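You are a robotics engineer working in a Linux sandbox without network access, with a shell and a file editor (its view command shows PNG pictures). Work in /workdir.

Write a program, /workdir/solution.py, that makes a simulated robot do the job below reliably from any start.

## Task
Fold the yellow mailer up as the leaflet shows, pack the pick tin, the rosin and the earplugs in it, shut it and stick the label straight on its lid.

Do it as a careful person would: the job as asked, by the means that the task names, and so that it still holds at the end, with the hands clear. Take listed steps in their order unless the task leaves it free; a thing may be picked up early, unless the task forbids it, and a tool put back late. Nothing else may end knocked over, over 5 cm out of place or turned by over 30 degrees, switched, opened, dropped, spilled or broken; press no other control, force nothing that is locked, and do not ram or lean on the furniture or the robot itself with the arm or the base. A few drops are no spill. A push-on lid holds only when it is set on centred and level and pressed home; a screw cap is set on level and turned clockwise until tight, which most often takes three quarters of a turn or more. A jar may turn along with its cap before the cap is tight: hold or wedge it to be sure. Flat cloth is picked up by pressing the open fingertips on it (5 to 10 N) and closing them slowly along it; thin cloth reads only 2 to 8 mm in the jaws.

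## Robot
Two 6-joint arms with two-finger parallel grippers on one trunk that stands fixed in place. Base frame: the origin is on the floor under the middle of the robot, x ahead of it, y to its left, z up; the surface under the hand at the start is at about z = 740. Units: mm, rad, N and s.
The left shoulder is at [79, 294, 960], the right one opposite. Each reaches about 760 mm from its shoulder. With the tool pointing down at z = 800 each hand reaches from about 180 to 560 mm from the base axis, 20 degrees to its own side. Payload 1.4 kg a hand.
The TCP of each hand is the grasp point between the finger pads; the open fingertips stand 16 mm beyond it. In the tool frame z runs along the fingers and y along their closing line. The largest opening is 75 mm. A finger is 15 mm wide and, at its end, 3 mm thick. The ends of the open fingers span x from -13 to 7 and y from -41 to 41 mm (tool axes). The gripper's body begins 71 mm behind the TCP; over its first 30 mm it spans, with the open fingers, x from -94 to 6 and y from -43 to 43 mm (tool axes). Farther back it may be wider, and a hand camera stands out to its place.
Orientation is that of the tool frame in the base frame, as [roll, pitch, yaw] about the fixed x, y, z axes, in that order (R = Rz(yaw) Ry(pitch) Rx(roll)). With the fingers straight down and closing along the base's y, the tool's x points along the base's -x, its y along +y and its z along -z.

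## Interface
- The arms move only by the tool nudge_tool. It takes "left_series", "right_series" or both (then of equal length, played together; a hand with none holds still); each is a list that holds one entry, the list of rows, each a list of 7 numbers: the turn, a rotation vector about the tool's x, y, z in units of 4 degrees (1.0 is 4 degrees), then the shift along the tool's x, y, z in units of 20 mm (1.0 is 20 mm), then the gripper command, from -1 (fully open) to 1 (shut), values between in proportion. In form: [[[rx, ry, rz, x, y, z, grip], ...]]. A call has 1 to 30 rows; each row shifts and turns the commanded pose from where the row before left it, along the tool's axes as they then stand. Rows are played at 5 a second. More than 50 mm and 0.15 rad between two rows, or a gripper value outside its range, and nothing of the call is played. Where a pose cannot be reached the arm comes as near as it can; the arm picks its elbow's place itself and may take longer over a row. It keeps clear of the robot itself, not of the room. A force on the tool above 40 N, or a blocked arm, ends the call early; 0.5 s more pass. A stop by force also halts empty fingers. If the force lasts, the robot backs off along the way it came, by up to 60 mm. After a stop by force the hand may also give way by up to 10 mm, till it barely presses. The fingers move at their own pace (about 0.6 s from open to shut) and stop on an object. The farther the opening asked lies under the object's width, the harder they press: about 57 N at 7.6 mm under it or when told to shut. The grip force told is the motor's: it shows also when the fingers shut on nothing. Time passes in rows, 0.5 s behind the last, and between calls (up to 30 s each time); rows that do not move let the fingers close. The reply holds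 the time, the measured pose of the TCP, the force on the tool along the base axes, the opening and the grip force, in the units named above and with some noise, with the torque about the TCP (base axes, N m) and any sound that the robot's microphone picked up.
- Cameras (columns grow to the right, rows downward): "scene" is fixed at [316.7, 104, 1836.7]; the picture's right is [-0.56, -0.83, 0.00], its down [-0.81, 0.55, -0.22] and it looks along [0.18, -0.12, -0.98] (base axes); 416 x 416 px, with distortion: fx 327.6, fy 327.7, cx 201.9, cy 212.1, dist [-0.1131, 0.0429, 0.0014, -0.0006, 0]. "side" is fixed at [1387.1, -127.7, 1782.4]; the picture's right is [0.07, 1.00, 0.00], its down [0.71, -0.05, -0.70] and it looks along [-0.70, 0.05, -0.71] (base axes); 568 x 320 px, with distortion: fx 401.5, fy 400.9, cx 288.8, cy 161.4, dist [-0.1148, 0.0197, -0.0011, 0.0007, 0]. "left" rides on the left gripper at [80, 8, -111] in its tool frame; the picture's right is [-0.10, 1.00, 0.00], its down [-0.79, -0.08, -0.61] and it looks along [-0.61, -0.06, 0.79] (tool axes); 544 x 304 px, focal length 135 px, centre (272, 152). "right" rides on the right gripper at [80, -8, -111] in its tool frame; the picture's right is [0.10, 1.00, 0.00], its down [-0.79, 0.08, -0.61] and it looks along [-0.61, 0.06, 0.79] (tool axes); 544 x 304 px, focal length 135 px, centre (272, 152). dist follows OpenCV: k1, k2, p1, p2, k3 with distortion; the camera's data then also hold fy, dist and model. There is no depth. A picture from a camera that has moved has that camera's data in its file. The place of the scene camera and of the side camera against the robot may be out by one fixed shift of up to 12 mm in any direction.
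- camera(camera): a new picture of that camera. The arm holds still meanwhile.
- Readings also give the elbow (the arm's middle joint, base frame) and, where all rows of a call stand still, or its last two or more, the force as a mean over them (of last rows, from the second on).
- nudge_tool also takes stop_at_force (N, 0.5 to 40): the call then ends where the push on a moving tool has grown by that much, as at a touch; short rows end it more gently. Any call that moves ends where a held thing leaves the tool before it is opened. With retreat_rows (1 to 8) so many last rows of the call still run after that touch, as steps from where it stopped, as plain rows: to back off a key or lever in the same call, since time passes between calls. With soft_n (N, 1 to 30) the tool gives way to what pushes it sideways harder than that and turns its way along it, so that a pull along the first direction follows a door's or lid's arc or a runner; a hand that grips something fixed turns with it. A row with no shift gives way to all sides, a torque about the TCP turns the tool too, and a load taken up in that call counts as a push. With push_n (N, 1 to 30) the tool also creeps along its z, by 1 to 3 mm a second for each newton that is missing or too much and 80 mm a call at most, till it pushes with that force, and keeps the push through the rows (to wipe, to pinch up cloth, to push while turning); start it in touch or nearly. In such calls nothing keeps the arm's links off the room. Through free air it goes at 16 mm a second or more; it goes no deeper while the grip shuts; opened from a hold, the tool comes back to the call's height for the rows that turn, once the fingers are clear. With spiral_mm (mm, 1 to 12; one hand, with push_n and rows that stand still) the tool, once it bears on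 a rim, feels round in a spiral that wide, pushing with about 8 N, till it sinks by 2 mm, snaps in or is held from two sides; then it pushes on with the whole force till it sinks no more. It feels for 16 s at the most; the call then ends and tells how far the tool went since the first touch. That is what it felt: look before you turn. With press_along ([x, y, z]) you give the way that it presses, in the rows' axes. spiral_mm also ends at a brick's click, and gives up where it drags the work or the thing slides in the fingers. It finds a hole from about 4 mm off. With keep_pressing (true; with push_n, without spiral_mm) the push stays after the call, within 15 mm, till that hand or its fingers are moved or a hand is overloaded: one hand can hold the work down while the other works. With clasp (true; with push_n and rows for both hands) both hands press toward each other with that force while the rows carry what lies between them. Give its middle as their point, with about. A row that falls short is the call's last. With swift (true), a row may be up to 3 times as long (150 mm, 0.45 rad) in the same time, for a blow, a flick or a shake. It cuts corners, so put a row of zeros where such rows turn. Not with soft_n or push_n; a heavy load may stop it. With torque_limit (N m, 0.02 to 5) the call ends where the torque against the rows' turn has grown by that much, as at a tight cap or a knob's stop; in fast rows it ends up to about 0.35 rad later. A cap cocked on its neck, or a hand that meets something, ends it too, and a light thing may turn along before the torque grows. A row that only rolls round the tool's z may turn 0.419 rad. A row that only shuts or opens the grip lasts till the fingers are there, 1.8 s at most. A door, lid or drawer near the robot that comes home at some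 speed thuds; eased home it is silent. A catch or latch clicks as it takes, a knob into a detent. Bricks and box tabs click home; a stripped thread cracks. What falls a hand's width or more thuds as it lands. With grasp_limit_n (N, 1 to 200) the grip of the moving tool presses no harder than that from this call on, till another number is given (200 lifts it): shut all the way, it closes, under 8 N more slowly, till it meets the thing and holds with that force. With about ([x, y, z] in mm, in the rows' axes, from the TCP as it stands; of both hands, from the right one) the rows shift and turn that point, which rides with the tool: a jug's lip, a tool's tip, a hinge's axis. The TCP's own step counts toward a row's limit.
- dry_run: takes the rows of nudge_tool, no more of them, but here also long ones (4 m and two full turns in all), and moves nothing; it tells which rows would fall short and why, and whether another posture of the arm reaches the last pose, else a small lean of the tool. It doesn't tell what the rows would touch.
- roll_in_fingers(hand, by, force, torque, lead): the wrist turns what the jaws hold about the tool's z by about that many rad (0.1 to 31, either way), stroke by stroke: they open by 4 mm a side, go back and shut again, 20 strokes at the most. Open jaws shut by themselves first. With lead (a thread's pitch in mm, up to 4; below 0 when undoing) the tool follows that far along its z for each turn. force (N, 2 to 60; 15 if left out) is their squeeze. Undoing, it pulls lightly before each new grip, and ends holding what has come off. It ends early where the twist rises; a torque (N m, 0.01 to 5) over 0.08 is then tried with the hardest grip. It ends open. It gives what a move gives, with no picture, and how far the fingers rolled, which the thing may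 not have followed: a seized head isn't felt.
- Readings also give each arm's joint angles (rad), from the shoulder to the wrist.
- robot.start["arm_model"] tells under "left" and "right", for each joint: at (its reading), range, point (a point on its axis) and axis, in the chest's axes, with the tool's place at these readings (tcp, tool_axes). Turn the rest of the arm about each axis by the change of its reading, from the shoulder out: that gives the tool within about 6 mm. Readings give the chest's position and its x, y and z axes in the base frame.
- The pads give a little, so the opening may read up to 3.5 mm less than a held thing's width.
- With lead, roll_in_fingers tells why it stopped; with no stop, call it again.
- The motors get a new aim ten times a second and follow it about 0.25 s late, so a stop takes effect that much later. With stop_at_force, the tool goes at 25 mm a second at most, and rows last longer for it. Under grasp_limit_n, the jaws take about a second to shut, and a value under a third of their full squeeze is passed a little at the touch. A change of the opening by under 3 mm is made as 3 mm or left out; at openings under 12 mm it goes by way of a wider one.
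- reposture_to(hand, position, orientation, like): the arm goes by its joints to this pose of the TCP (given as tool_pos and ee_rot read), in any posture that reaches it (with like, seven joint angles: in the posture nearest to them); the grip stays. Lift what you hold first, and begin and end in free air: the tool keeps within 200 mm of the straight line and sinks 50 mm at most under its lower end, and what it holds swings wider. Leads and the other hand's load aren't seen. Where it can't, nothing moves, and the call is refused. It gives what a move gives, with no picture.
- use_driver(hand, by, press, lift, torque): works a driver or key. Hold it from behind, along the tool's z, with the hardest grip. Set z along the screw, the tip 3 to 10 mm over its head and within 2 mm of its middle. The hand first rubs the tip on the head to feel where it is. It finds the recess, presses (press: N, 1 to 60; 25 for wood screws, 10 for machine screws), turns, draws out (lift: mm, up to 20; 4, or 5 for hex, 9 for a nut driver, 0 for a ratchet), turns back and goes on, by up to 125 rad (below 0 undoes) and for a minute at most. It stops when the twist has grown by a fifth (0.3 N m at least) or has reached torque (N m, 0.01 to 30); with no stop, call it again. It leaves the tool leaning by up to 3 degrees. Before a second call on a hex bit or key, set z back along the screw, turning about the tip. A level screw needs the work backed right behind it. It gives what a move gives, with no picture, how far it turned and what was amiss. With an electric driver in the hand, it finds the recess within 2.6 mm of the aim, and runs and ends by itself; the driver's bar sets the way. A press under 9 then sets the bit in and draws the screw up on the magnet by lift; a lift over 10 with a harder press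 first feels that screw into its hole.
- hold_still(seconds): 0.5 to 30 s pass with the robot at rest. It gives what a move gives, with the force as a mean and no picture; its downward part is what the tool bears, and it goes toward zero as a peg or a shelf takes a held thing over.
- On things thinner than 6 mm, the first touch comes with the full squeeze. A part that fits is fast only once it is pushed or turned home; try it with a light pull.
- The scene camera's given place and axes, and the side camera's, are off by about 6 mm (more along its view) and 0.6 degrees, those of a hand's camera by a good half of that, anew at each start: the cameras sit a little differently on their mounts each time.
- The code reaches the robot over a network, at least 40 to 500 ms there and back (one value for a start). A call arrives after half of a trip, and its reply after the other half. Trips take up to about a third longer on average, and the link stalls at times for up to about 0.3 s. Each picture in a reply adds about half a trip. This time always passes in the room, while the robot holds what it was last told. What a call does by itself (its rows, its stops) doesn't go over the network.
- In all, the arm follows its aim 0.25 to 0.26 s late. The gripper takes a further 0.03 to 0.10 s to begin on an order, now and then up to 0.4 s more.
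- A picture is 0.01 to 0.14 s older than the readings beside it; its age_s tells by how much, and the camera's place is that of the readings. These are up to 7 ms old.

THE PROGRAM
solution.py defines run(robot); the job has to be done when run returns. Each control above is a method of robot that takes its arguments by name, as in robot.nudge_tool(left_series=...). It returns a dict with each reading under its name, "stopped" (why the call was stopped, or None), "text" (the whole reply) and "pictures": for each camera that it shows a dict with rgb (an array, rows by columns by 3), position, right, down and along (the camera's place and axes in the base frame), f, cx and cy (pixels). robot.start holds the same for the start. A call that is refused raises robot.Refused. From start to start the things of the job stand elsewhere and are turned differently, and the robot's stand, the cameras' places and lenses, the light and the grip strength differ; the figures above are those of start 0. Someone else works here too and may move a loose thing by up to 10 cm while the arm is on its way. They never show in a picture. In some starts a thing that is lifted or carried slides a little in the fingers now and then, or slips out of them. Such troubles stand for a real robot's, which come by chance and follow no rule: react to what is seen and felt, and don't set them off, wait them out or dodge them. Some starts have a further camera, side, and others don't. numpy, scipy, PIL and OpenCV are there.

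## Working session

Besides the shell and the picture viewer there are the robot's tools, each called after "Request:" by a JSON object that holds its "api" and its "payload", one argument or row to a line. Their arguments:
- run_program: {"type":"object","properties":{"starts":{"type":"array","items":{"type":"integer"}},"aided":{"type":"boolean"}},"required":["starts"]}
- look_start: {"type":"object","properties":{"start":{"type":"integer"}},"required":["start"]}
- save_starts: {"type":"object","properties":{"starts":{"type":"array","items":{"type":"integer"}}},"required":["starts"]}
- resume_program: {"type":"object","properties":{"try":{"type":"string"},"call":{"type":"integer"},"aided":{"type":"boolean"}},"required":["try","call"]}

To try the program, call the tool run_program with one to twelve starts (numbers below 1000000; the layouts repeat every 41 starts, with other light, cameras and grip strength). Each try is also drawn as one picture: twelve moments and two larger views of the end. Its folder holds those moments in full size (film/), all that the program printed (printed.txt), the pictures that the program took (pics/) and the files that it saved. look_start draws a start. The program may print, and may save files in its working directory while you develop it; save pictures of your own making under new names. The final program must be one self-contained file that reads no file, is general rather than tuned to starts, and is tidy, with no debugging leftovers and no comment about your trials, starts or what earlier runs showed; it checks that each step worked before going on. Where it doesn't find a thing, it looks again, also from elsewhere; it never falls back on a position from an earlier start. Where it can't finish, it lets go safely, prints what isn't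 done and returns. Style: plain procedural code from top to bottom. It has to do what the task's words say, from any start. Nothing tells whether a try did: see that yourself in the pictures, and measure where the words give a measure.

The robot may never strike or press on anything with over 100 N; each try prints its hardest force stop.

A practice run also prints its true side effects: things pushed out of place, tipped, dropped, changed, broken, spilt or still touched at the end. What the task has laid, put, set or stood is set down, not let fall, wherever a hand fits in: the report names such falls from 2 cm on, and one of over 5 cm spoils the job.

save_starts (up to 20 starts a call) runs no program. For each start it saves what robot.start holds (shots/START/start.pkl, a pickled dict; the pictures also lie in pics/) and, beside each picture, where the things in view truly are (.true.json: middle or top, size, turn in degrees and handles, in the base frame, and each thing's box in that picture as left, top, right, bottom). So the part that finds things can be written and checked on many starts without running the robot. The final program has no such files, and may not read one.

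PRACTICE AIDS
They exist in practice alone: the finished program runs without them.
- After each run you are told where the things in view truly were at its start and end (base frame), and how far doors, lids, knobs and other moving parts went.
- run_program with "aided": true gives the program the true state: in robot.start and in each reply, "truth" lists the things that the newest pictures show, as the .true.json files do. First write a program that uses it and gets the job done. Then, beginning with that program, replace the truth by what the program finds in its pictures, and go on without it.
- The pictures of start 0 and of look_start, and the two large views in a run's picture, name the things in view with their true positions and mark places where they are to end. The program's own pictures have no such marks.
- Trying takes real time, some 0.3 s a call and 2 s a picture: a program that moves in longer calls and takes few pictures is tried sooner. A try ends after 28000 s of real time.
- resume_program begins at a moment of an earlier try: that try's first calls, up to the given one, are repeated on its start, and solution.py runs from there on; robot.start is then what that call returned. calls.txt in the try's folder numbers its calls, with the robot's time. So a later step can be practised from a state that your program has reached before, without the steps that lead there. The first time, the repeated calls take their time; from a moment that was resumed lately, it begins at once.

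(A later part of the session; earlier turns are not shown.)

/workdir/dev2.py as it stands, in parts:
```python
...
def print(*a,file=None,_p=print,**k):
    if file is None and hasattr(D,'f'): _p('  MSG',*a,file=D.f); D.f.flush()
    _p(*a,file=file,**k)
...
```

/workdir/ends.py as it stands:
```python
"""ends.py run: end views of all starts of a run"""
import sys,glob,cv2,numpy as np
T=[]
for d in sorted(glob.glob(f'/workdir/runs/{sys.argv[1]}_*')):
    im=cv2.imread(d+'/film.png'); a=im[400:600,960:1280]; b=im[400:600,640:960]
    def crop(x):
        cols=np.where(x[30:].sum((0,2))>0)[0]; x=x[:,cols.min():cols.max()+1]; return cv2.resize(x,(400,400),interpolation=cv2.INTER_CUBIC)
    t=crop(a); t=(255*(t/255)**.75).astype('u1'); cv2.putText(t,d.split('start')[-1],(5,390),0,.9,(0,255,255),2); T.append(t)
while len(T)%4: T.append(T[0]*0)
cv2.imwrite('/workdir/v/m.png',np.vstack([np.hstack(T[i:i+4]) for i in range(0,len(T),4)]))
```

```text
truly, parts that move: yellow mailer left front ear turns from 90 (shut) to 0 (open) degrees: -0 at the start, -1.2 to 149.1 on the way, 89.5 at the end; yellow mailer right front ear turns from 90 (shut) to 0 (open) degrees: -0 at the start, -20 to 147.3 on the way, 89.5 at the end; yellow mailer right outer wall turns from 90 (shut) to 0 (open) degrees: -0 at the start, -0 to 90.4 on the way, 89.7 at the end; yellow mailer right wall top turns from 90 (shut) to 0 (open) degrees: 0 at the start, -2.8 to 86.4 on the way, 85.2 at the end; yellow mailer front wall turns from 90 (shut) to 0 (open) degrees: 0 at the start, 0 to 140.7 on the way, 89.4 at the end; yellow mailer left wall top turns from 90 (shut) to 0 (open) degrees: 0 at the start, -2.7 to 86.8 on the way, 83.5 at the end; yellow mailer right inner wall turns from 90 (shut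) to 0 (open) degrees: 0 at the start, -0.1 to 137.9 on the way, 94.2 at the end; yellow mailer left outer wall turns from 90 (shut) to 0 (open) degrees: -0 at the start, -0 to 91.3 on the way, 89.7 at the end

start 186: the program ran to its end; ended at 1496 s after 722 calls; force stops 0; side effects: none; picture: runs/114_start186/film.png
truly, at the start (base frame, mm): yellow mailer middle [402.0, -88.0, 741.0], turned -89.0 degrees; pick tin middle [314.0, 307.0, 748.0], turned -103.0 degrees; yellow mailer inside top [406.0, -88.0, 743.0], turned -89.0 degrees; rosin middle [522.0, 300.0, 748.0], turned 20.0 degrees; earplugs middle [409.0, 286.0, 748.0], turned -73.0 degrees; label middle [388.0, -455.0, 815.0], turned -80.0 degrees; yellow mailer front wall middle [306.0, -90.0, 741.0], turned to 0.0 degrees (shut 90.0, open 0.0); yellow mailer left front ear middle [305.0, 37.0, 741.0], turned to -0.0 degrees (shut 90.0, open 0.0); yellow mailer right front ear middle [310.0, -216.0, 741.0], turned to -0.0 degrees (shut 90.0, open 0.0); yellow mailer left outer wall middle [400.0, 53.0, 741.0], turned to -0.0 degrees (shut 90.0, open 0.0); yellow mailer right outer wall middle [405.0, -228.0, 741.0], turned to -0.0 degrees (shut 90.0, open 0.0); yellow mailer left inner wall middle [398.0, 133.0, 741.0], turned to 0.0 degrees (shut 90.0, open 0.0); yellow mailer back wall middle [498.0, -86.0, 741.0], turned to -0.0 degrees (shut 90.0, open 0.0); yellow mailer left wall top middle [399.0, 93.0, 741.0], turned to 0.0 degrees (shut 90.0, open 0.0); yellow mailer right wall top middle [406.0, -269.0, 741.0], turned to 0.0 degrees (shut 90.0, open 0.0); yellow mailer left back ear middle [494.0, 40.0, 741.0], turned to 0.0 degrees (shut 90.0, open 0.0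)
truly, at the end (base frame, mm): yellow mailer middle [387.0, -26.0, 741.0], turned -70.0 degrees; pick tin middle [403.0, -49.0, 751.0], turned -161.0 degrees; yellow mailer inside top [391.0, -25.0, 743.0], turned -70.0 degrees; rosin middle [385.0, 11.0, 751.0], turned 19.0 degrees; label middle [395.0, -47.0, 815.0], turned -70.0 degrees; yellow mailer right wall top middle [422.0, -120.0, 816.0], turned to 88.1 degrees (shut 90.0, open 0.0); yellow mailer left wall top middle [352.0, 68.0, 816.0], turned to 86.4 degrees (shut 90.0, open 0.0); yellow mailer right front ear middle [391.0, -131.0, 777.0], turned to 89.5 degrees (shut 90.0, open 0.0); yellow mailer left back ear middle [382.0, 79.0, 777.0], turned to 89.5 degrees (shut 90.0, open 0.0); yellow mailer right outer wall middle [423.0, -123.0, 779.0], turned to 89.6 degrees (shut 90.0, open 0.0); yellow mailer left outer wall middle [351.0, 71.0, 779.0], turned to 89.6 degrees (shut 90.0, open 0.0); yellow mailer right lid wing middle [420.0, -111.0, 786.0], turned to 91.2 degrees (shut 90.0, open 0.0); yellow mailer left lid wing middle [357.0, 61.0, 786.0], turned to 89.2 degrees (shut 90.0, open 0.0); yellow mailer right inner wall middle [420.0, -117.0, 779.0], turned to 91.4 degrees (shut 90.0, open 0.0); yellow mailer left inner wall middle [354.0, 64.0, 779.0], turned to 93.0 degrees (shut 90.0, open 0.0); yellow mailer right back ear middle [452.0, -109.0, 777.0], turned to 89.5 degrees (shut 90.0, open 0.0)
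truly, parts that move: yellow mailer front wall turns from 90 (shut) to 0 (open) degrees: 0 at the start, 0 to 142.7 on the way, 89.4 at the end; yellow mailer left front ear turns from 90 (shut) to 0 (open) degrees: -0 at the start, -1.2 to 144.3 on the way, 89.5 at the end; yellow mailer right front ear turns from 90 (shut) to 0 (open) degrees: -0 at the start, -23.5 to 148.2 on the way, 89.5 at the end; yellow mailer left outer wall turns from 90 (shut) to 0 (open) degrees: -0 at the start, -0.1 to 92.2 on the way, 89.6 at the end; yellow mailer right outer wall turns from 90 (shut) to 0 (open) degrees: -0 at the start, -0 to 90.4 on the way, 89.6 at the end; yellow mailer left inner wall turns from 90 (shut) to 0 (open) degrees: 0 at the start, 0 to 130.5 on the way, 93 at the end; yellow mailer back wall turns from 90 (shut) to 0 (open) degrees: -0 at the start, -0.2 to 142.3 on the way, 90.8 at the end; yellow mailer left wall top turns from 90 (shut) to 0 (open) degrees: 0 at the start, -2.6 to 88.9 on the way, 86.4 at the end
packing the pick tin: the fingers do not hold the pick tin

start 187: the program ran to its end; ended at 1495 s after 684 calls; force stops 0; side effects: none; picture: runs/114_start187/film.png
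truly, at the start (base frame, mm): yellow mailer middle [445.0, -24.0, 741.0], turned -86.0 degrees; pick tin middle [335.0, 290.0, 748.0], turned -108.0 degrees; yellow mailer inside top [449.0, -24.0, 743.0], turned -86.0 degrees; rosin middle [523.0, 324.0, 748.0], turned -167.0 degrees; earplugs middle [422.0, 288.0, 748.0], turned -84.0 degrees; label middle [390.0, -451.0, 815.0], turned -91.0 degrees; yellow mailer left inner wall middle [429.0, 196.0, 741.0], turned to 0.0 degrees (shut 90.0, open 0.0); label feeder middle [428.0, -451.0, 777.0], turned -91.0 degrees; yellow mailer left wall top middle [432.0, 156.0, 741.0], turned to 0.0 degrees (shut 90.0, open 0.0); yellow mailer left front ear middle [342.0, 95.0, 741.0], turned to -0.0 degrees (shut 90.0, open 0.0); yellow mailer left outer wall middle [435.0, 116.0, 741.0], turned to -0.0 degrees (shut 90.0, open 0.0); yellow mailer left back ear middle [531.0, 109.0, 741.0], turned to 0.0 degrees (shut 90.0, open 0.0); yellow mailer front wall middle [350.0, -31.0, 741.0], turned to 0.0 degrees (shut 90.0, open 0.0); yellow mailer right inner wall middle [461.0, -244.0, 741.0], turned to 0.0 degrees (shut 90.0, open 0.0); yellow mailer back wall middle [541.0, -17.0, 741.0], turned to -0.0 degrees (shut 90.0, open 0.0); yellow mailer right front ear middle [360.0, -157.0, 741.0], turned to -0.0 degrees (shut 90.0, open 0.0)
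truly, at the end (base frame, mm): yellow mailer middle [368.0, -34.0, 741.0], turned -69.0 degrees; pick tin middle [384.0, -59.0, 751.0], turned -160.0 degrees; yellow mailer inside top [372.0, -32.0, 743.0], turned -69.0 degrees; rosin middle [361.0, 3.0, 751.0], turned -159.0 degrees; earplugs middle [387.0, -51.0, 768.0], turned 20.0 degrees; label middle [376.0, -53.0, 815.0], turned -70.0 degrees; yellow mailer left wall top middle [332.0, 60.0, 816.0], turned to 89.4 degrees (shut 90.0, open 0.0); yellow mailer right wall top middle [404.0, -127.0, 816.0], turned to 82.9 degrees (shut 90.0, open 0.0); yellow mailer left back ear middle [362.0, 71.0, 777.0], turned to 89.5 degrees (shut 90.0, open 0.0); yellow mailer right front ear middle [373.0, -139.0, 777.0], turned to 89.5 degrees (shut 90.0, open 0.0); yellow mailer left outer wall middle [331.0, 63.0, 779.0], turned to 89.6 degrees (shut 90.0, open 0.0); yellow mailer left lid wing middle [337.0, 53.0, 786.0], turned to 89.2 degrees (shut 90.0, open 0.0); yellow mailer right outer wall middle [405.0, -130.0, 779.0], turned to 89.7 degrees (shut 90.0, open 0.0); yellow mailer left inner wall middle [334.0, 56.0, 779.0], turned to 90.0 degrees (shut 90.0, open 0.0); yellow mailer right lid wing middle [403.0, -119.0, 786.0], turned to 89.2 degrees (shut 90.0, open 0.0); yellow mailer right inner wall middle [402.0, -124.0, 780.0], turned to 96.5 degrees (shut 90.0, open 0.0)
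truly, parts that move: yellow mailer left inner wall turns from 90 (shut) to 0 (open) degrees: 0 at the start, 0 to 131.6 on the way, 90 at the end; yellow mailer left wall top turns from 90 (shut) to 0 (open) degrees: 0 at the start, -2.7 to 90.3 on the way, 89.4 at the end; yellow mailer left front ear turns from 90 (shut) to 0 (open) degrees: -0 at the start, -1.2 to 147.3 on the way, 89.5 at the end; yellow mailer left outer wall turns from 90 (shut) to 0 (open) degrees: -0 at the start, -0.1 to 92.4 on the way, 89.6 at the end; yellow mailer left back ear turns from 90 (shut) to 0 (open) degrees: 0 at the start, -12.3 to 144.7 on the way, 89.5 at the end; yellow mailer front wall turns from 90 (shut) to 0 (open) degrees: 0 at the start, 0 to 143.1 on the way, 89.4 at the end; yellow mailer right inner wall turns from 90 (shut) to 0 (open) degrees: 0 at the start, -0.1 to 138.8 on the way, 96.5 at the end; yellow mailer back wall turns from 90 (shut) to 0 (open) degrees: -0 at the start, -0 to 142.2 on the way, 90.9 at the end

start 188: the program ran to its end; ended at 2204 s after 978 calls; force stops 0; side effects: none; picture: runs/114_start188/film.png
truly, at the start (base frame, mm): yellow mailer middle [339.0, 45.0, 741.0], turned -113.0 degrees; pick tin middle [237.0, 294.0, 748.0], turned -113.0 degrees; yellow mailer inside top [343.0, 43.0, 743.0], turned -113.0 degrees; rosin middle [444.0, 402.0, 748.0], turned 95.0 degrees; earplugs middle [330.0, 354.0, 748.0], turned -91.0 degrees; label middle [315.0, -372.0, 815.0], turned -68.0 degrees; yellow mailer right front ear middle [203.0, -35.0, 741.0], turned to -0.0 degrees (shut 90.0, open 0.0); yellow mailer front wall middle [251.0, 82.0, 741.0], turned to 0.0 degrees (shut 90.0, open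 0.0); yellow mailer right outer wall middle [285.0, -85.0, 741.0], turned to -0.0 degrees (shut 90.0, open 0.0); yellow mailer right wall top middle [269.0, -122.0, 741.0], turned to 0.0 degrees (shut 90.0, open 0.0); yellow mailer right back ear middle [378.0, -108.0, 741.0], turned to 0.0 degrees (shut 90.0, open 0.0); yellow mailer back wall middle [428.0, 8.0, 741.0], turned to -0.0 degrees (shut 90.0, open 0.0); yellow mailer right inner wall middle [254.0, -158.0, 741.0], turned to 0.0 degrees (shut 90.0, open 0.0); yellow mailer left front ear middle [301.0, 198.0, 741.0], turned to -0.0 degrees (shut 90.0, open 0.0); yellow mailer left wall top middle [409.0, 212.0, 741.0], turned to 0.0 degrees (shut 90.0, open 0.0); yellow mailer left outer wall middle [394.0, 175.0, 741.0], turned to -0.0 degrees (shut 90.0, open 0.0)
truly, at the end (base frame, mm): yellow mailer middle [378.0, -37.0, 741.0], turned -72.0 degrees; pick tin middle [388.0, -66.0, 751.0], turned -165.0 degrees; yellow mailer inside top [382.0, -35.0, 743.0], turned -72.0 degrees; rosin middle [376.0, -3.0, 751.0], turned 18.0 degrees; earplugs middle [389.0, -56.0, 768.0], turned -164.0 degrees; label middle [395.0, -56.0, 815.0], turned -72.0 degrees; label feeder middle [350.0, -357.0, 777.0], turned -68.0 degrees; yellow mailer left wall top middle [347.0, 59.0, 816.0], turned to 87.8 degrees (shut 90.0, open 0.0); yellow mailer right wall top middle [409.0, -132.0, 815.0], turned to 92.2 degrees (shut 90.0, open 0.0); yellow mailer left outer wall middle [346.0, 62.0, 779.0], turned to 89.6 degrees (shut 90.0, open 0.0); yellow mailer left back ear middle [377.0, 68.0, 777.0], turned to 89.6 degrees (shut 90.0, open 0.0); yellow mailer right front ear middle [378.0, -142.0, 777.0], turned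 to 89.5 degrees (shut 90.0, open 0.0); yellow mailer left lid wing middle [352.0, 50.0, 786.0], turned to 93.4 degrees (shut 90.0, open 0.0); yellow mailer left inner wall middle [348.0, 55.0, 779.0], turned to 91.6 degrees (shut 90.0, open 0.0); yellow mailer left front ear middle [316.0, 48.0, 777.0], turned to 89.5 degrees (shut 90.0, open 0.0); yellow mailer right outer wall middle [410.0, -135.0, 779.0], turned to 89.6 degrees (shut 90.0, open 0.0)
truly, parts that move: yellow mailer right front ear turns from 90 (shut) to 0 (open) degrees: -0 at the start, -23.8 to 146.9 on the way, 89.5 at the end; yellow mailer front wall turns from 90 (shut) to 0 (open) degrees: 0 at the start, 0 to 143.1 on the way, 89.4 at the end; yellow mailer right outer wall turns from 90 (shut) to 0 (open) degrees: -0 at the start, -2.3 to 90.4 on the way, 89.6 at the end; yellow mailer right wall top turns from 90 (shut) to 0 (open) degrees: 0 at the start, -3 to 92.4 on the way, 92.2 at the end; yellow mailer right back ear turns from 90 (shut) to 0 (open) degrees: 0 at the start, -1.1 to 149.1 on the way, 89.5 at the end; yellow mailer back wall turns from 90 (shut) to 0 (open) degrees: -0 at the start, -0.2 to 140.9 on the way, 90.8 at the end; yellow mailer right inner wall turns from 90 (shut) to 0 (open) degrees: 0 at the start, 0 to 140.6 on the way, 87.3 at the end; yellow mailer left front ear turns from 90 (shut) to 0 (open) degrees: -0 at the start, -1.2 to 149.5 on the way, 89.5 at the end

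start 189: the program ran to its end; ended at 1637 s after 737 calls; force stops 0; side effects: none; picture: runs/114_start189/film.png
truly, at the start (base frame, mm): yellow mailer middle [334.0, 12.0, 741.0], turned -72.0 degrees; pick tin middle [254.0, 331.0, 748.0], turned -79.0 degrees; yellow mailer inside top [337.0, 14.0, 743.0], turned -72.0 degrees; rosin middle [505.0, 393.0, 748.0], turned 156.0 degrees; earplugs middle [370.0, 334.0, 748.0], turned -104.0 degrees; label middle [342.0, -406.0, 815.0], turned -87.0 degrees; yellow mailer front wall middle [243.0, -18.0, 741.0], turned to 0.0 degrees (shut 90.0, open 0.0); yellow mailer right front ear middle [284.0, -138.0, 741.0], turned to -0.0 degrees (shut 90.0, open 0.0); yellow mailer left inner wall middle [264.0, 222.0, 741.0], turned to 0.0 degrees (shut 90.0, open 0.0); yellow mailer right outer wall middle [378.0, -121.0, 741.0], turned to -0.0 degrees (shut 90.0, open 0.0); yellow mailer left wall top middle [277.0, 184.0, 741.0], turned to 0.0 degrees (shut 90.0, open 0.0); yellow mailer left outer wall middle [289.0, 146.0, 741.0], turned to -0.0 degrees (shut 90.0, open 0.0); yellow mailer left back ear middle [384.0, 162.0, 741.0], turned to 0.0 degrees (shut 90.0, open 0.0); yellow mailer right wall top middle [391.0, -159.0, 741.0], turned to 0.0 degrees (shut 90.0, open 0.0); yellow mailer back wall middle [425.0, 43.0, 741.0], turned to -0.0 degrees (shut 90.0, open 0.0); yellow mailer left front ear middle [204.0, 102.0, 741.0], turned to -0.0 degrees (shut 90.0, open 0.0)
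truly, at the end (base frame, mm): yellow mailer middle [389.0, -9.0, 741.0], turned -67.0 degrees; pick tin middle [409.0, -32.0, 751.0], turned 22.0 degrees; yellow mailer inside top [393.0, -7.0, 743.0], turned -67.0 degrees; rosin middle [382.0, 26.0, 751.0], turned -158.0 degrees; earplugs middle [404.0, -28.0, 768.0], turned -157.0 degrees; label middle [399.0, -38.0, 815.0], turned -67.0 degrees; yellow mailer left wall top middle [351.0, 84.0, 816.0], turned to 80.7 degrees (shut 90.0, open 0.0); yellow mailer right wall top middle [428.0, -101.0, 816.0], turned to 85.6 degrees (shut 90.0, open 0.0); yellow mailer left back ear middle [380.0, 96.0, 777.0], turned to 89.5 degrees (shut 90.0, open 0.0); yellow mailer right front ear middle [398.0, -114.0, 777.0], turned to 89.5 degrees (shut 90.0, open 0.0); yellow mailer left outer wall middle [350.0, 87.0, 779.0], turned to 89.7 degrees (shut 90.0, open 0.0); yellow mailer left lid wing middle [356.0, 76.0, 786.0], turned to 90.9 degrees (shut 90.0, open 0.0); yellow mailer right outer wall middle [429.0, -104.0, 779.0], turned to 89.6 degrees (shut 90.0, open 0.0); yellow mailer left inner wall middle [352.0, 80.0, 780.0], turned to 98.7 degrees (shut 90.0, open 0.0); yellow mailer right lid wing middle [426.0, -92.0, 786.0], turned to 91.1 degrees (shut 90.0, open 0.0); yellow mailer right inner wall middle [427.0, -98.0, 780.0], turned to 93.8 degrees (shut 90.0, open 0.0)
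truly, parts that move: yellow mailer front wall turns from 90 (shut) to 0 (open) degrees: 0 at the start, 0 to 140.1 on the way, 89.4 at the end; yellow mailer right front ear turns from 90 (shut) to 0 (open) degrees: -0 at the start, -24.1 to 138.6 on the way, 89.5 at the end; yellow mailer left inner wall turns from 90 (shut) to 0 (open) degrees: 0 at the start, 0 to 130.8 on the way, 98.7 at the end; yellow mailer right outer wall turns from 90 (shut) to 0 (open) degrees: -0 at the start, -0.7 to 90.4 on the way, 89.6 at the end; yellow mailer left wall top turns from 90 (shut) to 0 (open) degrees: 0 at the start, -2.3 to 82.7 on the way, 80.7 at the end; yellow mailer left outer wall turns from 90 (shut) to 0 (open) degrees: -0 at the start, -0 to 91.7 on the way, 89.7 at the end; yellow mailer left back ear turns from 90 (shut) to 0 (open) degrees: 0 at the start, -16 to 147.7 on the way, 89.5 at the end; yellow mailer right wall top turns from 90 (shut) to 0 (open) degrees: 0 at the start, -2.7 to 86.7 on the way, 85.6 at the end

start 190: the program ran to its end; ended at 1782 s after 826 calls; force stops 1, the hardest at 40 N; side effects: none; picture: runs/114_start190/film.png
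truly, at the start (base frame, mm): yellow mailer middle [444.0, -20.0, 742.0], turned -123.0 degrees; pick tin middle [369.0, 296.0, 748.0], turned -77.0 degrees; yellow mailer inside top [448.0, -22.0, 743.0], turned -123.0 degrees; rosin middle [569.0, 385.0, 748.0], turned 156.0 degrees; earplugs middle [475.0, 286.0, 748.0], turned -92.0 degrees; label middle [461.0, -295.0, 815.0], turned -118.0 degrees; label feeder middle [494.0, -313.0, 777.0], turned -118.0 degrees; yellow mailer right inner wall middle [325.0, -206.0, 742.0], turned to -0.0 degrees (shut 90.0, open 0.0); yellow mailer right wall top middle [346.0, -172.0, 742.0], turned to -0.0 degrees (shut 90.0, open 0.0); yellow mailer right outer wall middle [368.0, -138.0, 742.0], turned to 0.0 degrees (shut 90.0, open 0.0); yellow mailer right back ear middle [455.0, -178.0, 742.0], turned to -0.0 degrees (shut 90.0, open 0.0); yellow mailer right lid wing middle [539.0, -224.0, 742.0], turned to -0.0 degrees (shut 90.0, open 0.0); yellow mailer right front ear middle [296.0, -75.0, 742.0], turned to -0.0 degrees (shut 90.0, open 0.0)
truly, at the end (base frame, mm): yellow mailer middle [389.0, -26.0, 741.0], turned -64.0 degrees; pick tin middle [410.0, -50.0, 751.0], turned 24.0 degrees; yellow mailer inside top [393.0, -24.0, 743.0], turned -64.0 degrees; rosin middle [382.0, 13.0, 751.0], turned -155.0 degrees; earplugs middle [404.0, -43.0, 768.0], turned -155.0 degrees; label middle [398.0, -42.0, 815.0], turned -64.0 degrees; yellow mailer right wall top middle [433.0, -116.0, 816.0], turned to 84.6 degrees (shut 90.0, open 0.0); yellow mailer left wall top middle [346.0, 64.0, 816.0], turned to 87.1 degrees (shut 90.0, open 0.0); yellow mailer right front ear middle [404.0, -130.0, 777.0],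 turned to 89.5 degrees (shut 90.0, open 0.0); yellow mailer left back ear middle [374.0, 78.0, 777.0], turned to 89.5 degrees (shut 90.0, open 0.0); yellow mailer right outer wall middle [435.0, -119.0, 779.0], turned to 89.7 degrees (shut 90.0, open 0.0); label feeder middle [494.0, -313.0, 777.0], turned -118.0 degrees; yellow mailer left outer wall middle [344.0, 67.0, 779.0], turned to 89.6 degrees (shut 90.0, open 0.0); yellow mailer left lid wing middle [351.0, 57.0, 786.0], turned to 90.5 degrees (shut 90.0, open 0.0); yellow mailer right inner wall middle [432.0, -113.0, 780.0], turned to 94.8 degrees (shut 90.0, open 0.0); yellow mailer right lid wing middle [431.0, -106.0, 786.0], turned to 93.5 degrees (shut 90.0, open 0.0)
truly, parts that move: yellow mailer right inner wall turns from 90 (shut) to 0 (open) degrees: -0 at the start, -0 to 140.4 on the way, 94.8 at the end; yellow mailer right wall top turns from 90 (shut) to 0 (open) degrees: -0 at the start, -2.8 to 84.8 on the way, 84.6 at the end; yellow mailer right outer wall turns from 90 (shut) to 0 (open) degrees: 0 at the start, -0.1 to 90.4 on the way, 89.7 at the end; yellow mailer right back ear turns from 90 (shut) to 0 (open) degrees: -0 at the start, -1.1 to 157.4 on the way, 89.5 at the end; yellow mailer right lid wing turns from 90 (shut) to 0 (open) degrees: -0 at the start, -0 to 156.9 on the way, 93.5 at the end; yellow mailer right front ear turns from 90 (shut) to 0 (open) degrees: -0 at the start, -21.9 to 145.3 on the way, 89.5 at the end; yellow mailer left front ear turns from 90 (shut) to 0 (open) degrees: -0 at the start, -1.2 to 145.2 on the way, 89.5 at the end; yellow mailer front wall turns from 90 (shut) to 0 (open) degrees: -0 at the start, -0.2 to 141.5 on the way, 89.4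 at the end
moving the mailer: stopped in row 7 (right hand): the force on the tool passed its limit at 40 N (the readings are from after the stop); the commanded pose is now the measured one

start 191: the program ran to its end; ended at 1553 s after 771 calls; force stops 0; side effects: none; picture: runs/114_start191/film.png
truly, at the start (base frame, mm): yellow mailer middle [366.0, 29.0, 741.0], turned -123.0 degrees; pick tin middle [256.0, 348.0, 748.0], turned -77.0 degrees; yellow mailer inside top [369.0, 27.0, 743.0], turned -123.0 degrees; rosin middle [508.0, 395.0, 748.0], turned 146.0 degrees; earplugs middle [356.0, 322.0, 748.0], turned -69.0 degrees; label middle [378.0, -368.0, 815.0], turned -75.0 degrees; yellow mailer right outer wall middle [289.0, -88.0, 741.0], turned to -0.0 degrees (shut 90.0, open 0.0); yellow mailer left front ear middle [356.0, 187.0, 741.0], turned to -0.0 degrees (shut 90.0, open 0.0); yellow mailer right front ear middle [218.0, -24.0, 741.0], turned to -0.0 degrees (shut 90.0, open 0.0); yellow mailer right wall top middle [267.0, -122.0, 741.0], turned to 0.0 degrees (shut 90.0, open 0.0); yellow mailer right inner wall middle [245.0, -155.0, 741.0], turned to 0.0 degrees (shut 90.0, open 0.0); yellow mailer right back ear middle [376.0, -128.0, 741.0], turned to 0.0 degrees (shut 90.0, open 0.0); yellow mailer front wall middle [286.0, 82.0, 741.0], turned to 0.0 degrees (shut 90.0, open 0.0); yellow mailer left inner wall middle [487.0, 214.0, 741.0], turned to 0.0 degrees (shut 90.0, open 0.0); yellow mailer left wall top middle [465.0, 181.0, 741.0], turned to 0.0 degrees (shut 90.0, open 0.0); yellow mailer back wall middle [446.0, -23.0, 741.0], turned to -0.0 degrees (shut 90.0, open 0.0)
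truly, at the end (base frame, mm): yellow mailer middle [386.0, -17.0, 741.0], turned -64.0 degrees; pick tin middle [407.0, -38.0, 751.0], turned 26.0 degrees; yellow mailer inside top [390.0, -15.0, 743.0], turned -64.0 degrees; rosin middle [379.0, 20.0, 751.0], turned -154.0 degrees; earplugs middle [409.0, -29.0, 768.0], turned 26.0 degrees; label middle [400.0, -39.0, 815.0], turned -64.0 degrees; yellow mailer left wall top middle [342.0, 73.0, 816.0], turned to 85.5 degrees (shut 90.0, open 0.0); yellow mailer right wall top middle [431.0, -107.0, 816.0], turned to 80.6 degrees (shut 90.0, open 0.0); yellow mailer left back ear middle [370.0, 87.0, 777.0], turned to 89.5 degrees (shut 90.0, open 0.0); yellow mailer right front ear middle [401.0, -121.0, 777.0], turned to 89.5 degrees (shut 90.0, open 0.0); yellow mailer left outer wall middle [340.0, 76.0, 779.0], turned to 89.6 degrees (shut 90.0, open 0.0); yellow mailer left lid wing middle [347.0, 66.0, 786.0], turned to 90.6 degrees (shut 90.0, open 0.0); label feeder middle [414.0, -358.0, 777.0], turned -75.0 degrees; yellow mailer right outer wall middle [432.0, -110.0, 779.0], turned to 89.7 degrees (shut 90.0, open 0.0); yellow mailer left inner wall middle [343.0, 69.0, 780.0], turned to 94.0 degrees (shut 90.0, open 0.0); yellow mailer right lid wing middle [428.0, -98.0, 786.0], turned to 90.9 degrees (shut 90.0, open 0.0)
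truly, parts that move: yellow mailer right outer wall turns from 90 (shut) to 0 (open) degrees: -0 at the start, -4.5 to 90.4 on the way, 89.7 at the end; yellow mailer left front ear turns from 90 (shut) to 0 (open) degrees: -0 at the start, -1.2 to 144.2 on the way, 89.5 at the end; yellow mailer right front ear turns from 90 (shut) to 0 (open) degrees: -0 at the start, -21.1 to 146.7 on the way, 89.5 at the end; yellow mailer right wall top turns from 90 (shut) to 0 (open) degrees: 0 at the start, -2.7 to 80.8 on the way, 80.6 at the end; yellow mailer right inner wall turns from 90 (shut) to 0 (open) degrees: 0 at the start, -0.5 to 135.8 on the way, 98.8 at the end; yellow mailer right back ear turns from 90 (shut) to 0 (open) degrees: 0 at the start, -1.1 to 154.3 on the way, 89.5 at the end; yellow mailer front wall turns from 90 (shut) to 0 (open) degrees: 0 at the start, 0 to 139.6 on the way, 89.4 at the end; yellow mailer left inner wall turns from 90 (shut) to 0 (open) degrees: 0 at the start, 0 to 131.4 on the way, 94 at the end

start 192: the program ran to its end; ended at 1702 s after 769 calls; force stops 2, the hardest at 40 N; side effects: none; picture: runs/114_start192/film.png
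truly, at the start (base frame, mm): yellow mailer middle [280.0, -114.0, 741.0], turned -75.0 degrees; pick tin middle [229.0, 240.0, 748.0], turned -109.0 degrees; yellow mailer inside top [284.0, -113.0, 743.0], turned -75.0 degrees; rosin middle [438.0, 288.0, 748.0], turned 136.0 degrees; earplugs middle [322.0, 224.0, 748.0], turned -96.0 degrees; label middle [332.0, -512.0, 815.0], turned -109.0 degrees; yellow mailer left back ear middle [338.0, 32.0, 741.0], turned to 0.0 degrees (shut 90.0, open 0.0); yellow mailer left inner wall middle [223.0, 99.0, 741.0], turned to 0.0 degrees (shut 90.0, open 0.0); yellow mailer right outer wall middle [316.0, -250.0, 741.0], turned to -0.0 degrees (shut 90.0, open 0.0); yellow mailer left wall top middle [233.0, 61.0, 741.0], turned to 0.0 degrees (shut 90.0, open 0.0); yellow mailer front wall middle [187.0, -139.0, 741.0], turned to 0.0 degrees (shut 90.0, open 0.0); yellow mailer back wall middle [373.0, -89.0, 741.0], turned to -0.0 degrees (shut 90.0, open 0.0); yellow mailer right front ear middle [221.0, -261.0, 741.0], turned to -0.0 degrees (shut 90.0, open 0.0); yellow mailer left outer wall middle [243.0, 22.0, 741.0], turned to -0.0 degrees (shut 90.0, open 0.0); yellow mailer right back ear middle [404.0, -212.0, 741.0], turned to 0.0 degrees (shut 90.0, open 0.0); yellow mailer right wall top middle [326.0, -289.0, 741.0], turned to 0.0 degrees (shut 90.0, open 0.0)
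truly, at the end (base frame, mm): yellow mailer middle [379.0, -26.0, 741.0], turned -69.0 degrees; pick tin middle [398.0, -52.0, 751.0], turned 20.0 degrees; yellow mailer inside top [383.0, -25.0, 743.0], turned -69.0 degrees; rosin middle [378.0, 8.0, 751.0], turned -159.0 degrees; earplugs middle [390.0, -43.0, 768.0], turned -159.0 degrees; label middle [387.0, -49.0, 815.0], turned -70.0 degrees; yellow mailer right wall top middle [416.0, -120.0, 816.0], turned to 89.6 degrees (shut 90.0, open 0.0); yellow mailer left wall top middle [343.0, 67.0, 816.0], turned to 85.1 degrees (shut 90.0, open 0.0); yellow mailer right front ear middle [385.0, -131.0, 777.0], turned to 89.5 degrees (shut 90.0, open 0.0); yellow mailer left back ear middle [373.0, 79.0, 777.0], turned to 89.5 degrees (shut 90.0, open 0.0); yellow mailer right outer wall middle [417.0, -123.0, 779.0], turned to 89.6 degrees (shut 90.0, open 0.0); yellow mailer right lid wing middle [414.0, -111.0, 786.0], turned to 90.6 degrees (shut 90.0, open 0.0); yellow mailer right inner wall middle [414.0, -116.0, 779.0], turned to 89.8 degrees (shut 90.0, open 0.0); yellow mailer left outer wall middle [342.0, 70.0, 779.0], turned to 89.7 degrees (shut 90.0, open 0.0); yellow mailer left lid wing middle [348.0, 60.0, 786.0], turned to 90.6 degrees (shut 90.0, open 0.0); yellow mailer left inner wall middle [345.0, 64.0, 780.0], turned to 94.3 degrees (shut 90.0, open 0.0)
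truly, parts that move: yellow mailer left back ear turns from 90 (shut) to 0 (open) degrees: 0 at the start, -11.8 to 148.7 on the way, 89.5 at the end; yellow mailer left inner wall turns from 90 (shut) to 0 (open) degrees: 0 at the start, 0 to 133.3 on the way, 94.3 at the end; yellow mailer right outer wall turns from 90 (shut) to 0 (open) degrees: -0 at the start, -0 to 90.4 on the way, 89.6 at the end; yellow mailer left wall top turns from 90 (shut) to 0 (open) degrees: 0 at the start, -2.4 to 87.4 on the way, 85.1 at the end; yellow mailer front wall turns from 90 (shut) to 0 (open) degrees: 0 at the start, 0 to 144.2 on the way, 89.4 at the end; yellow mailer back wall turns from 90 (shut) to 0 (open) degrees: -0 at the start, -0.4 to 141.7 on the way, 90.8 at the end; yellow mailer right front ear turns from 90 (shut) to 0 (open) degrees: -0 at the start, -23.2 to 149.9 on the way, 89.5 at the end; yellow mailer left outer wall turns from 90 (shut) to 0 (open) degrees: -0 at the start, -0.2 to 92.4 on the way, 89.7 at the end

start 193: the program ran to its end; ended at 1477 s after 717 calls; force stops 0; side effects: none; picture: runs/114_start193/film.png
truly, at the start (base frame, mm): yellow mailer middle [435.0, -36.0, 741.0], turned -58.0 degrees; pick tin middle [360.0, 282.0, 748.0], turned -84.0 degrees; yellow mailer inside top [438.0, -34.0, 743.0], turned -58.0 degrees; rosin middle [583.0, 354.0, 748.0], turned 171.0 degrees; earplugs middle [489.0, 252.0, 748.0], turned -54.0 degrees; label middle [440.0, -427.0, 815.0], turned -94.0 degrees; yellow mailer front wall middle [354.0, -88.0, 741.0], turned to 0.0 degrees (shut 90.0, open 0.0); yellow mailer left front ear middle [287.0, 20.0, 741.0], turned to -0.0 degrees (shut 90.0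, open 0.0); yellow mailer right front ear middle [423.0, -194.0, 741.0], turned to -0.0 degrees (shut 90.0, open 0.0); yellow mailer left outer wall middle [359.0, 82.0, 741.0], turned to -0.0 degrees (shut 90.0, open 0.0); yellow mailer right outer wall middle [510.0, -155.0, 741.0], turned to -0.0 degrees (shut 90.0, open 0.0); yellow mailer left wall top middle [338.0, 116.0, 741.0], turned to 0.0 degrees (shut 90.0, open 0.0); yellow mailer back wall middle [516.0, 15.0, 741.0], turned to -0.0 degrees (shut 90.0, open 0.0); yellow mailer right wall top middle [532.0, -189.0, 741.0], turned to 0.0 degrees (shut 90.0, open 0.0); yellow mailer left inner wall middle [316.0, 150.0, 741.0], turned to 0.0 degrees (shut 90.0, open 0.0); yellow mailer left back ear middle [447.0, 121.0, 741.0], turned to 0.0 degrees (shut 90.0, open 0.0)
truly, at the end (base frame, mm): yellow mailer middle [369.0, -29.0, 741.0], turned -69.0 degrees; pick tin middle [385.0, -51.0, 751.0], turned 20.0 degrees; yellow mailer inside top [373.0, -27.0, 743.0], turned -69.0 degrees; rosin middle [355.0, 5.0, 751.0], turned -160.0 degrees; earplugs middle [388.0, -46.0, 768.0], turned 20.0 degrees; label middle [379.0, -50.0, 815.0], turned -70.0 degrees; yellow mailer right wall top middle [404.0, -123.0, 816.0], turned to 81.1 degrees (shut 90.0, open 0.0); yellow mailer left wall top middle [334.0, 65.0, 816.0], turned to 86.8 degrees (shut 90.0, open 0.0); yellow mailer right front ear middle [374.0, -134.0, 777.0], turned to 89.5 degrees (shut 90.0, open 0.0); yellow mailer left back ear middle [364.0, 76.0, 777.0], turned to 89.5 degrees (shut 90.0, open 0.0); yellow mailer right outer wall middle [406.0, -126.0, 779.0], turned to 89.7 degrees (shut 90.0, open 0.0); yellow mailer right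 inner wall middle [403.0, -119.0, 780.0], turned to 98.3 degrees (shut 90.0, open 0.0); yellow mailer right lid wing middle [403.0, -113.0, 786.0], turned to 92.6 degrees (shut 90.0, open 0.0); yellow mailer left outer wall middle [333.0, 68.0, 779.0], turned to 89.6 degrees (shut 90.0, open 0.0); yellow mailer left lid wing middle [339.0, 57.0, 786.0], turned to 91.9 degrees (shut 90.0, open 0.0); yellow mailer left inner wall middle [335.0, 61.0, 779.0], turned to 92.7 degrees (shut 90.0, open 0.0)
truly, parts that move: yellow mailer front wall turns from 90 (shut) to 0 (open) degrees: 0 at the start, 0 to 142.9 on the way, 89.4 at the end; yellow mailer left front ear turns from 90 (shut) to 0 (open) degrees: -0 at the start, -1.2 to 143.3 on the way, 89.5 at the end; yellow mailer right front ear turns from 90 (shut) to 0 (open) degrees: -0 at the start, -23.1 to 149.5 on the way, 89.5 at the end; yellow mailer left outer wall turns from 90 (shut) to 0 (open) degrees: -0 at the start, -0 to 92.2 on the way, 89.6 at the end; yellow mailer right outer wall turns from 90 (shut) to 0 (open) degrees: -0 at the start, -0 to 90.4 on the way, 89.7 at the end; yellow mailer left wall top turns from 90 (shut) to 0 (open) degrees: 0 at the start, -2.8 to 89.3 on the way, 86.8 at the end; yellow mailer back wall turns from 90 (shut) to 0 (open) degrees: -0 at the start, -0 to 142.1 on the way, 90.8 at the end; yellow mailer right wall top turns from 90 (shut) to 0 (open) degrees: 0 at the start, -2.5 to 81.3 on the way, 81.1 at the end

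start 194: the program ran to its end; ended at 1612 s after 699 calls; force stops 0; side effects: none; picture: runs/114_start194/film.png
truly, at the start (base frame, mm): yellow mailer middle [381.0, 3.0, 741.0], turned -114.0 degrees; pick tin middle [319.0, 281.0, 748.0], turned -91.0 degrees; yellow mailer inside top [385.0, 1.0, 743.0], turned -114.0 degrees; rosin middle [517.0, 338.0, 748.0], turned 151.0 degrees; earplugs middle [411.0, 356.0, 748.0], turned -78.0 degrees; label middle [389.0, -394.0, 815.0], turned -94.0 degrees; label feeder middle [427.0, -396.0, 777.0], turned -94.0 degrees; yellow mailer right inner wall middle [293.0, -200.0, 741.0], turned to 0.0 degrees (shut 90.0, open 0.0); yellow mailer right wall top middle [309.0, -163.0, 741.0], turned to 0.0 degrees (shut 90.0, open 0.0); yellow mailer right outer wall middle [325.0, -126.0, 741.0], turned to -0.0 degrees (shut 90.0, open 0.0); yellow mailer right back ear middle [418.0, -151.0, 741.0], turned to 0.0 degrees (shut 90.0, open 0.0); yellow mailer right lid wing middle [508.0, -183.0, 741.0], turned to 0.0 degrees (shut 90.0, open 0.0); yellow mailer right front ear middle [244.0, -76.0, 741.0], turned to -0.0 degrees (shut 90.0, open 0.0)
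truly, at the end (base frame, mm): yellow mailer middle [377.0, -31.0, 741.0], turned -68.0 degrees; pick tin middle [391.0, -60.0, 751.0], turned -159.0 degrees; yellow mailer inside top [381.0, -30.0, 743.0], turned -68.0 degrees; rosin middle [372.0, 1.0, 751.0], turned -158.0 degrees; earplugs middle [398.0, -50.0, 768.0], turned 22.0 degrees; label middle [388.0, -50.0, 815.0], turned -69.0 degrees; yellow mailer left wall top middle [340.0, 62.0, 816.0], turned to 84.8 degrees (shut 90.0, open 0.0); yellow mailer right wall top middle [415.0, -124.0, 816.0], turned to 82.3 degrees (shut 90.0, open 0.0); yellow mailer left back ear middle [369.0, 74.0, 777.0], turned to 89.5 degrees (shut 90.0, open 0.0); yellow mailer right front ear middle [385.0, -136.0, 777.0], turned to 89.5 degrees (shut 90.0, open 0.0); yellow mailer left outer wall middle [338.0, 65.0, 779.0], turned to 89.7 degrees (shut 90.0, open 0.0); yellow mailer left lid wing middle [346.0, 53.0, 786.0], turned to 95.1 degrees (shut 90.0, open 0.0); yellow mailer right outer wall middle [416.0, -127.0, 779.0], turned to 89.7 degrees (shut 90.0, open 0.0); yellow mailer left inner wall middle [341.0, 58.0, 780.0], turned to 94.6 degrees (shut 90.0, open 0.0); yellow mailer right inner wall middle [414.0, -120.0, 780.0], turned to 97.0 degrees (shut 90.0, open 0.0); yellow mailer right lid wing middle [413.0, -115.0, 786.0], turned to 92.4 degrees (shut 90.0, open 0.0)
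truly, parts that move: yellow mailer right inner wall turns from 90 (shut) to 0 (open) degrees: 0 at the start, -0.1 to 139.8 on the way, 97 at the end; yellow mailer right wall top turns from 90 (shut) to 0 (open) degrees: 0 at the start, -2.7 to 82.7 on the way, 82.3 at the end; yellow mailer right outer wall turns from 90 (shut) to 0 (open) degrees: -0 at the start, -2.1 to 90.4 on the way, 89.7 at the end; yellow mailer right back ear turns from 90 (shut) to 0 (open) degrees: 0 at the start, -1.1 to 149.1 on the way, 89.5 at the end; yellow mailer right lid wing turns from 90 (shut) to 0 (open) degrees: 0 at the start, 0 to 155 on the way, 92.4 at the end; yellow mailer right front ear turns from 90 (shut) to 0 (open) degrees: -0 at the start, -24.3 to 146.7 on the way, 89.5 at the end; yellow mailer left front ear turns from 90 (shut) to 0 (open) degrees: -0 at the start, -1.2 to 145.7 on the way, 89.5 at the end; yellow mailer left inner wall turns from 90 (shut) to 0 (open) degrees: 0 at the start, 0 to 130.7 on the way, 94.6 at the end
```

```bash
cd /workdir; python ends.py 114; cp v/m.png v/m114.png; python - <<'E'
import cv2,glob,numpy as np
T=[]
for s in (182,186):
    f=sorted(glob.glob(f'runs/114_start{s}/film/*.png')); print(len(f),f[-5:])
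    p=sorted(glob.glob(f'runs/114_start{s}/pics/*left.png')); print(len(p),p[-16:])
E
```

```text
12 ['runs/114_start182/film/07_670s.png', 'runs/114_start182/film/08_788s.png', 'runs/114_start182/film/09_986s.png', 'runs/114_start182/film/10_1164s.png', 'runs/114_start182/film/11_1436s.png']
60 ['runs/114_start182/pics/542_left.png', 'runs/114_start182/pics/544_left.png', 'runs/114_start182/pics/561_left.png', 'runs/114_start182/pics/564_left.png', 'runs/114_start182/pics/568_left.png', 'runs/114_start182/pics/586_left.png', 'runs/114_start182/pics/589_left.png', 'runs/114_start182/pics/594_left.png', 'runs/114_start182/pics/611_left.png', 'runs/114_start182/pics/631_left.png', 'runs/114_start182/pics/651_left.png', 'runs/114_start182/pics/668_left.png', 'runs/114_start182/pics/691_left.png', 'runs/114_start182/pics/707_left.png', 'runs/114_start182/pics/738_left.png', 'runs/114_start182/pics/757_left.png']
12 ['runs/114_start186/film/07_669s.png', 'runs/114_start186/film/08_824s.png', 'runs/114_start186/film/09_1021s.png', 'runs/114_start186/film/10_1264s.png', 'runs/114_start186/film/11_1496s.png']
68 ['runs/114_start186/pics/571_left.png', 'runs/114_start186/pics/587_left.png', 'runs/114_start186/pics/590_left.png', 'runs/114_start186/pics/593_left.png', 'runs/114_start186/pics/611_left.png', 'runs/114_start186/pics/614_left.png', 'runs/114_start186/pics/617_left.png', 'runs/114_start186/pics/633_left.png', 'runs/114_start186/pics/645_left.png', 'runs/114_start186/pics/663_left.png', 'runs/114_start186/pics/683_left.png', 'runs/114_start186/pics/698_left.png', 'runs/114_start186/pics/720_left.png', 'runs/114_start186/pics/738_left.png', 'runs/114_start186/pics/766_left.png', 'runs/114_start186/pics/786_left.png']
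```

View /workdir/v/m114.png

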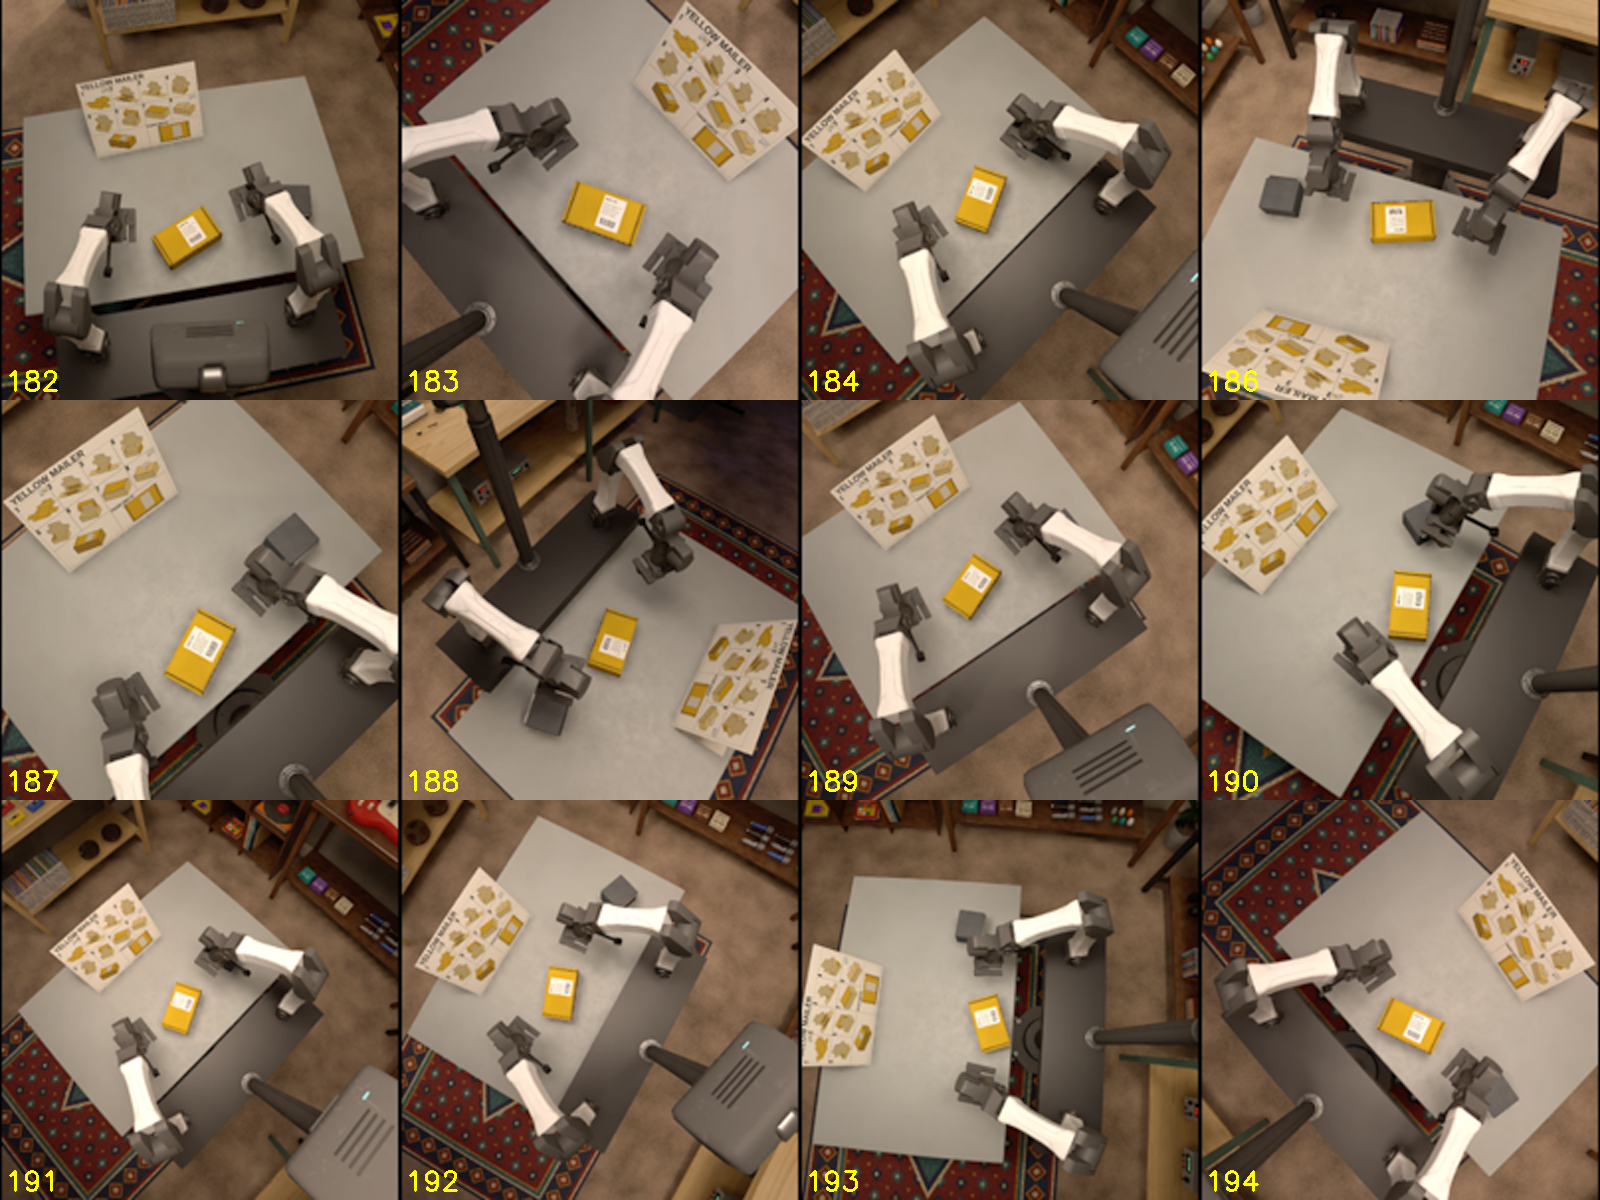

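```bash
cd /workdir; python - <<'E'
import cv2,numpy as np
rows=[]
for s,ns in ((182,(561,586,611)),(186,(587,611,633))):
    r=[]
    for n in ns:
        im=cv2.imread(f'runs/114_start{s}/pics/{n}_left.png'); im=(255*(im/255)**.7).astype('u1'); cv2.putText(im,f'{s} {n}',(5,20),0,.7,(0,255,255),2); r.append(im)
    rows.append(np.hstack(r))
cv2.imwrite('v/m.png',np.vstack(rows))
E
```

```text
(no output)
```

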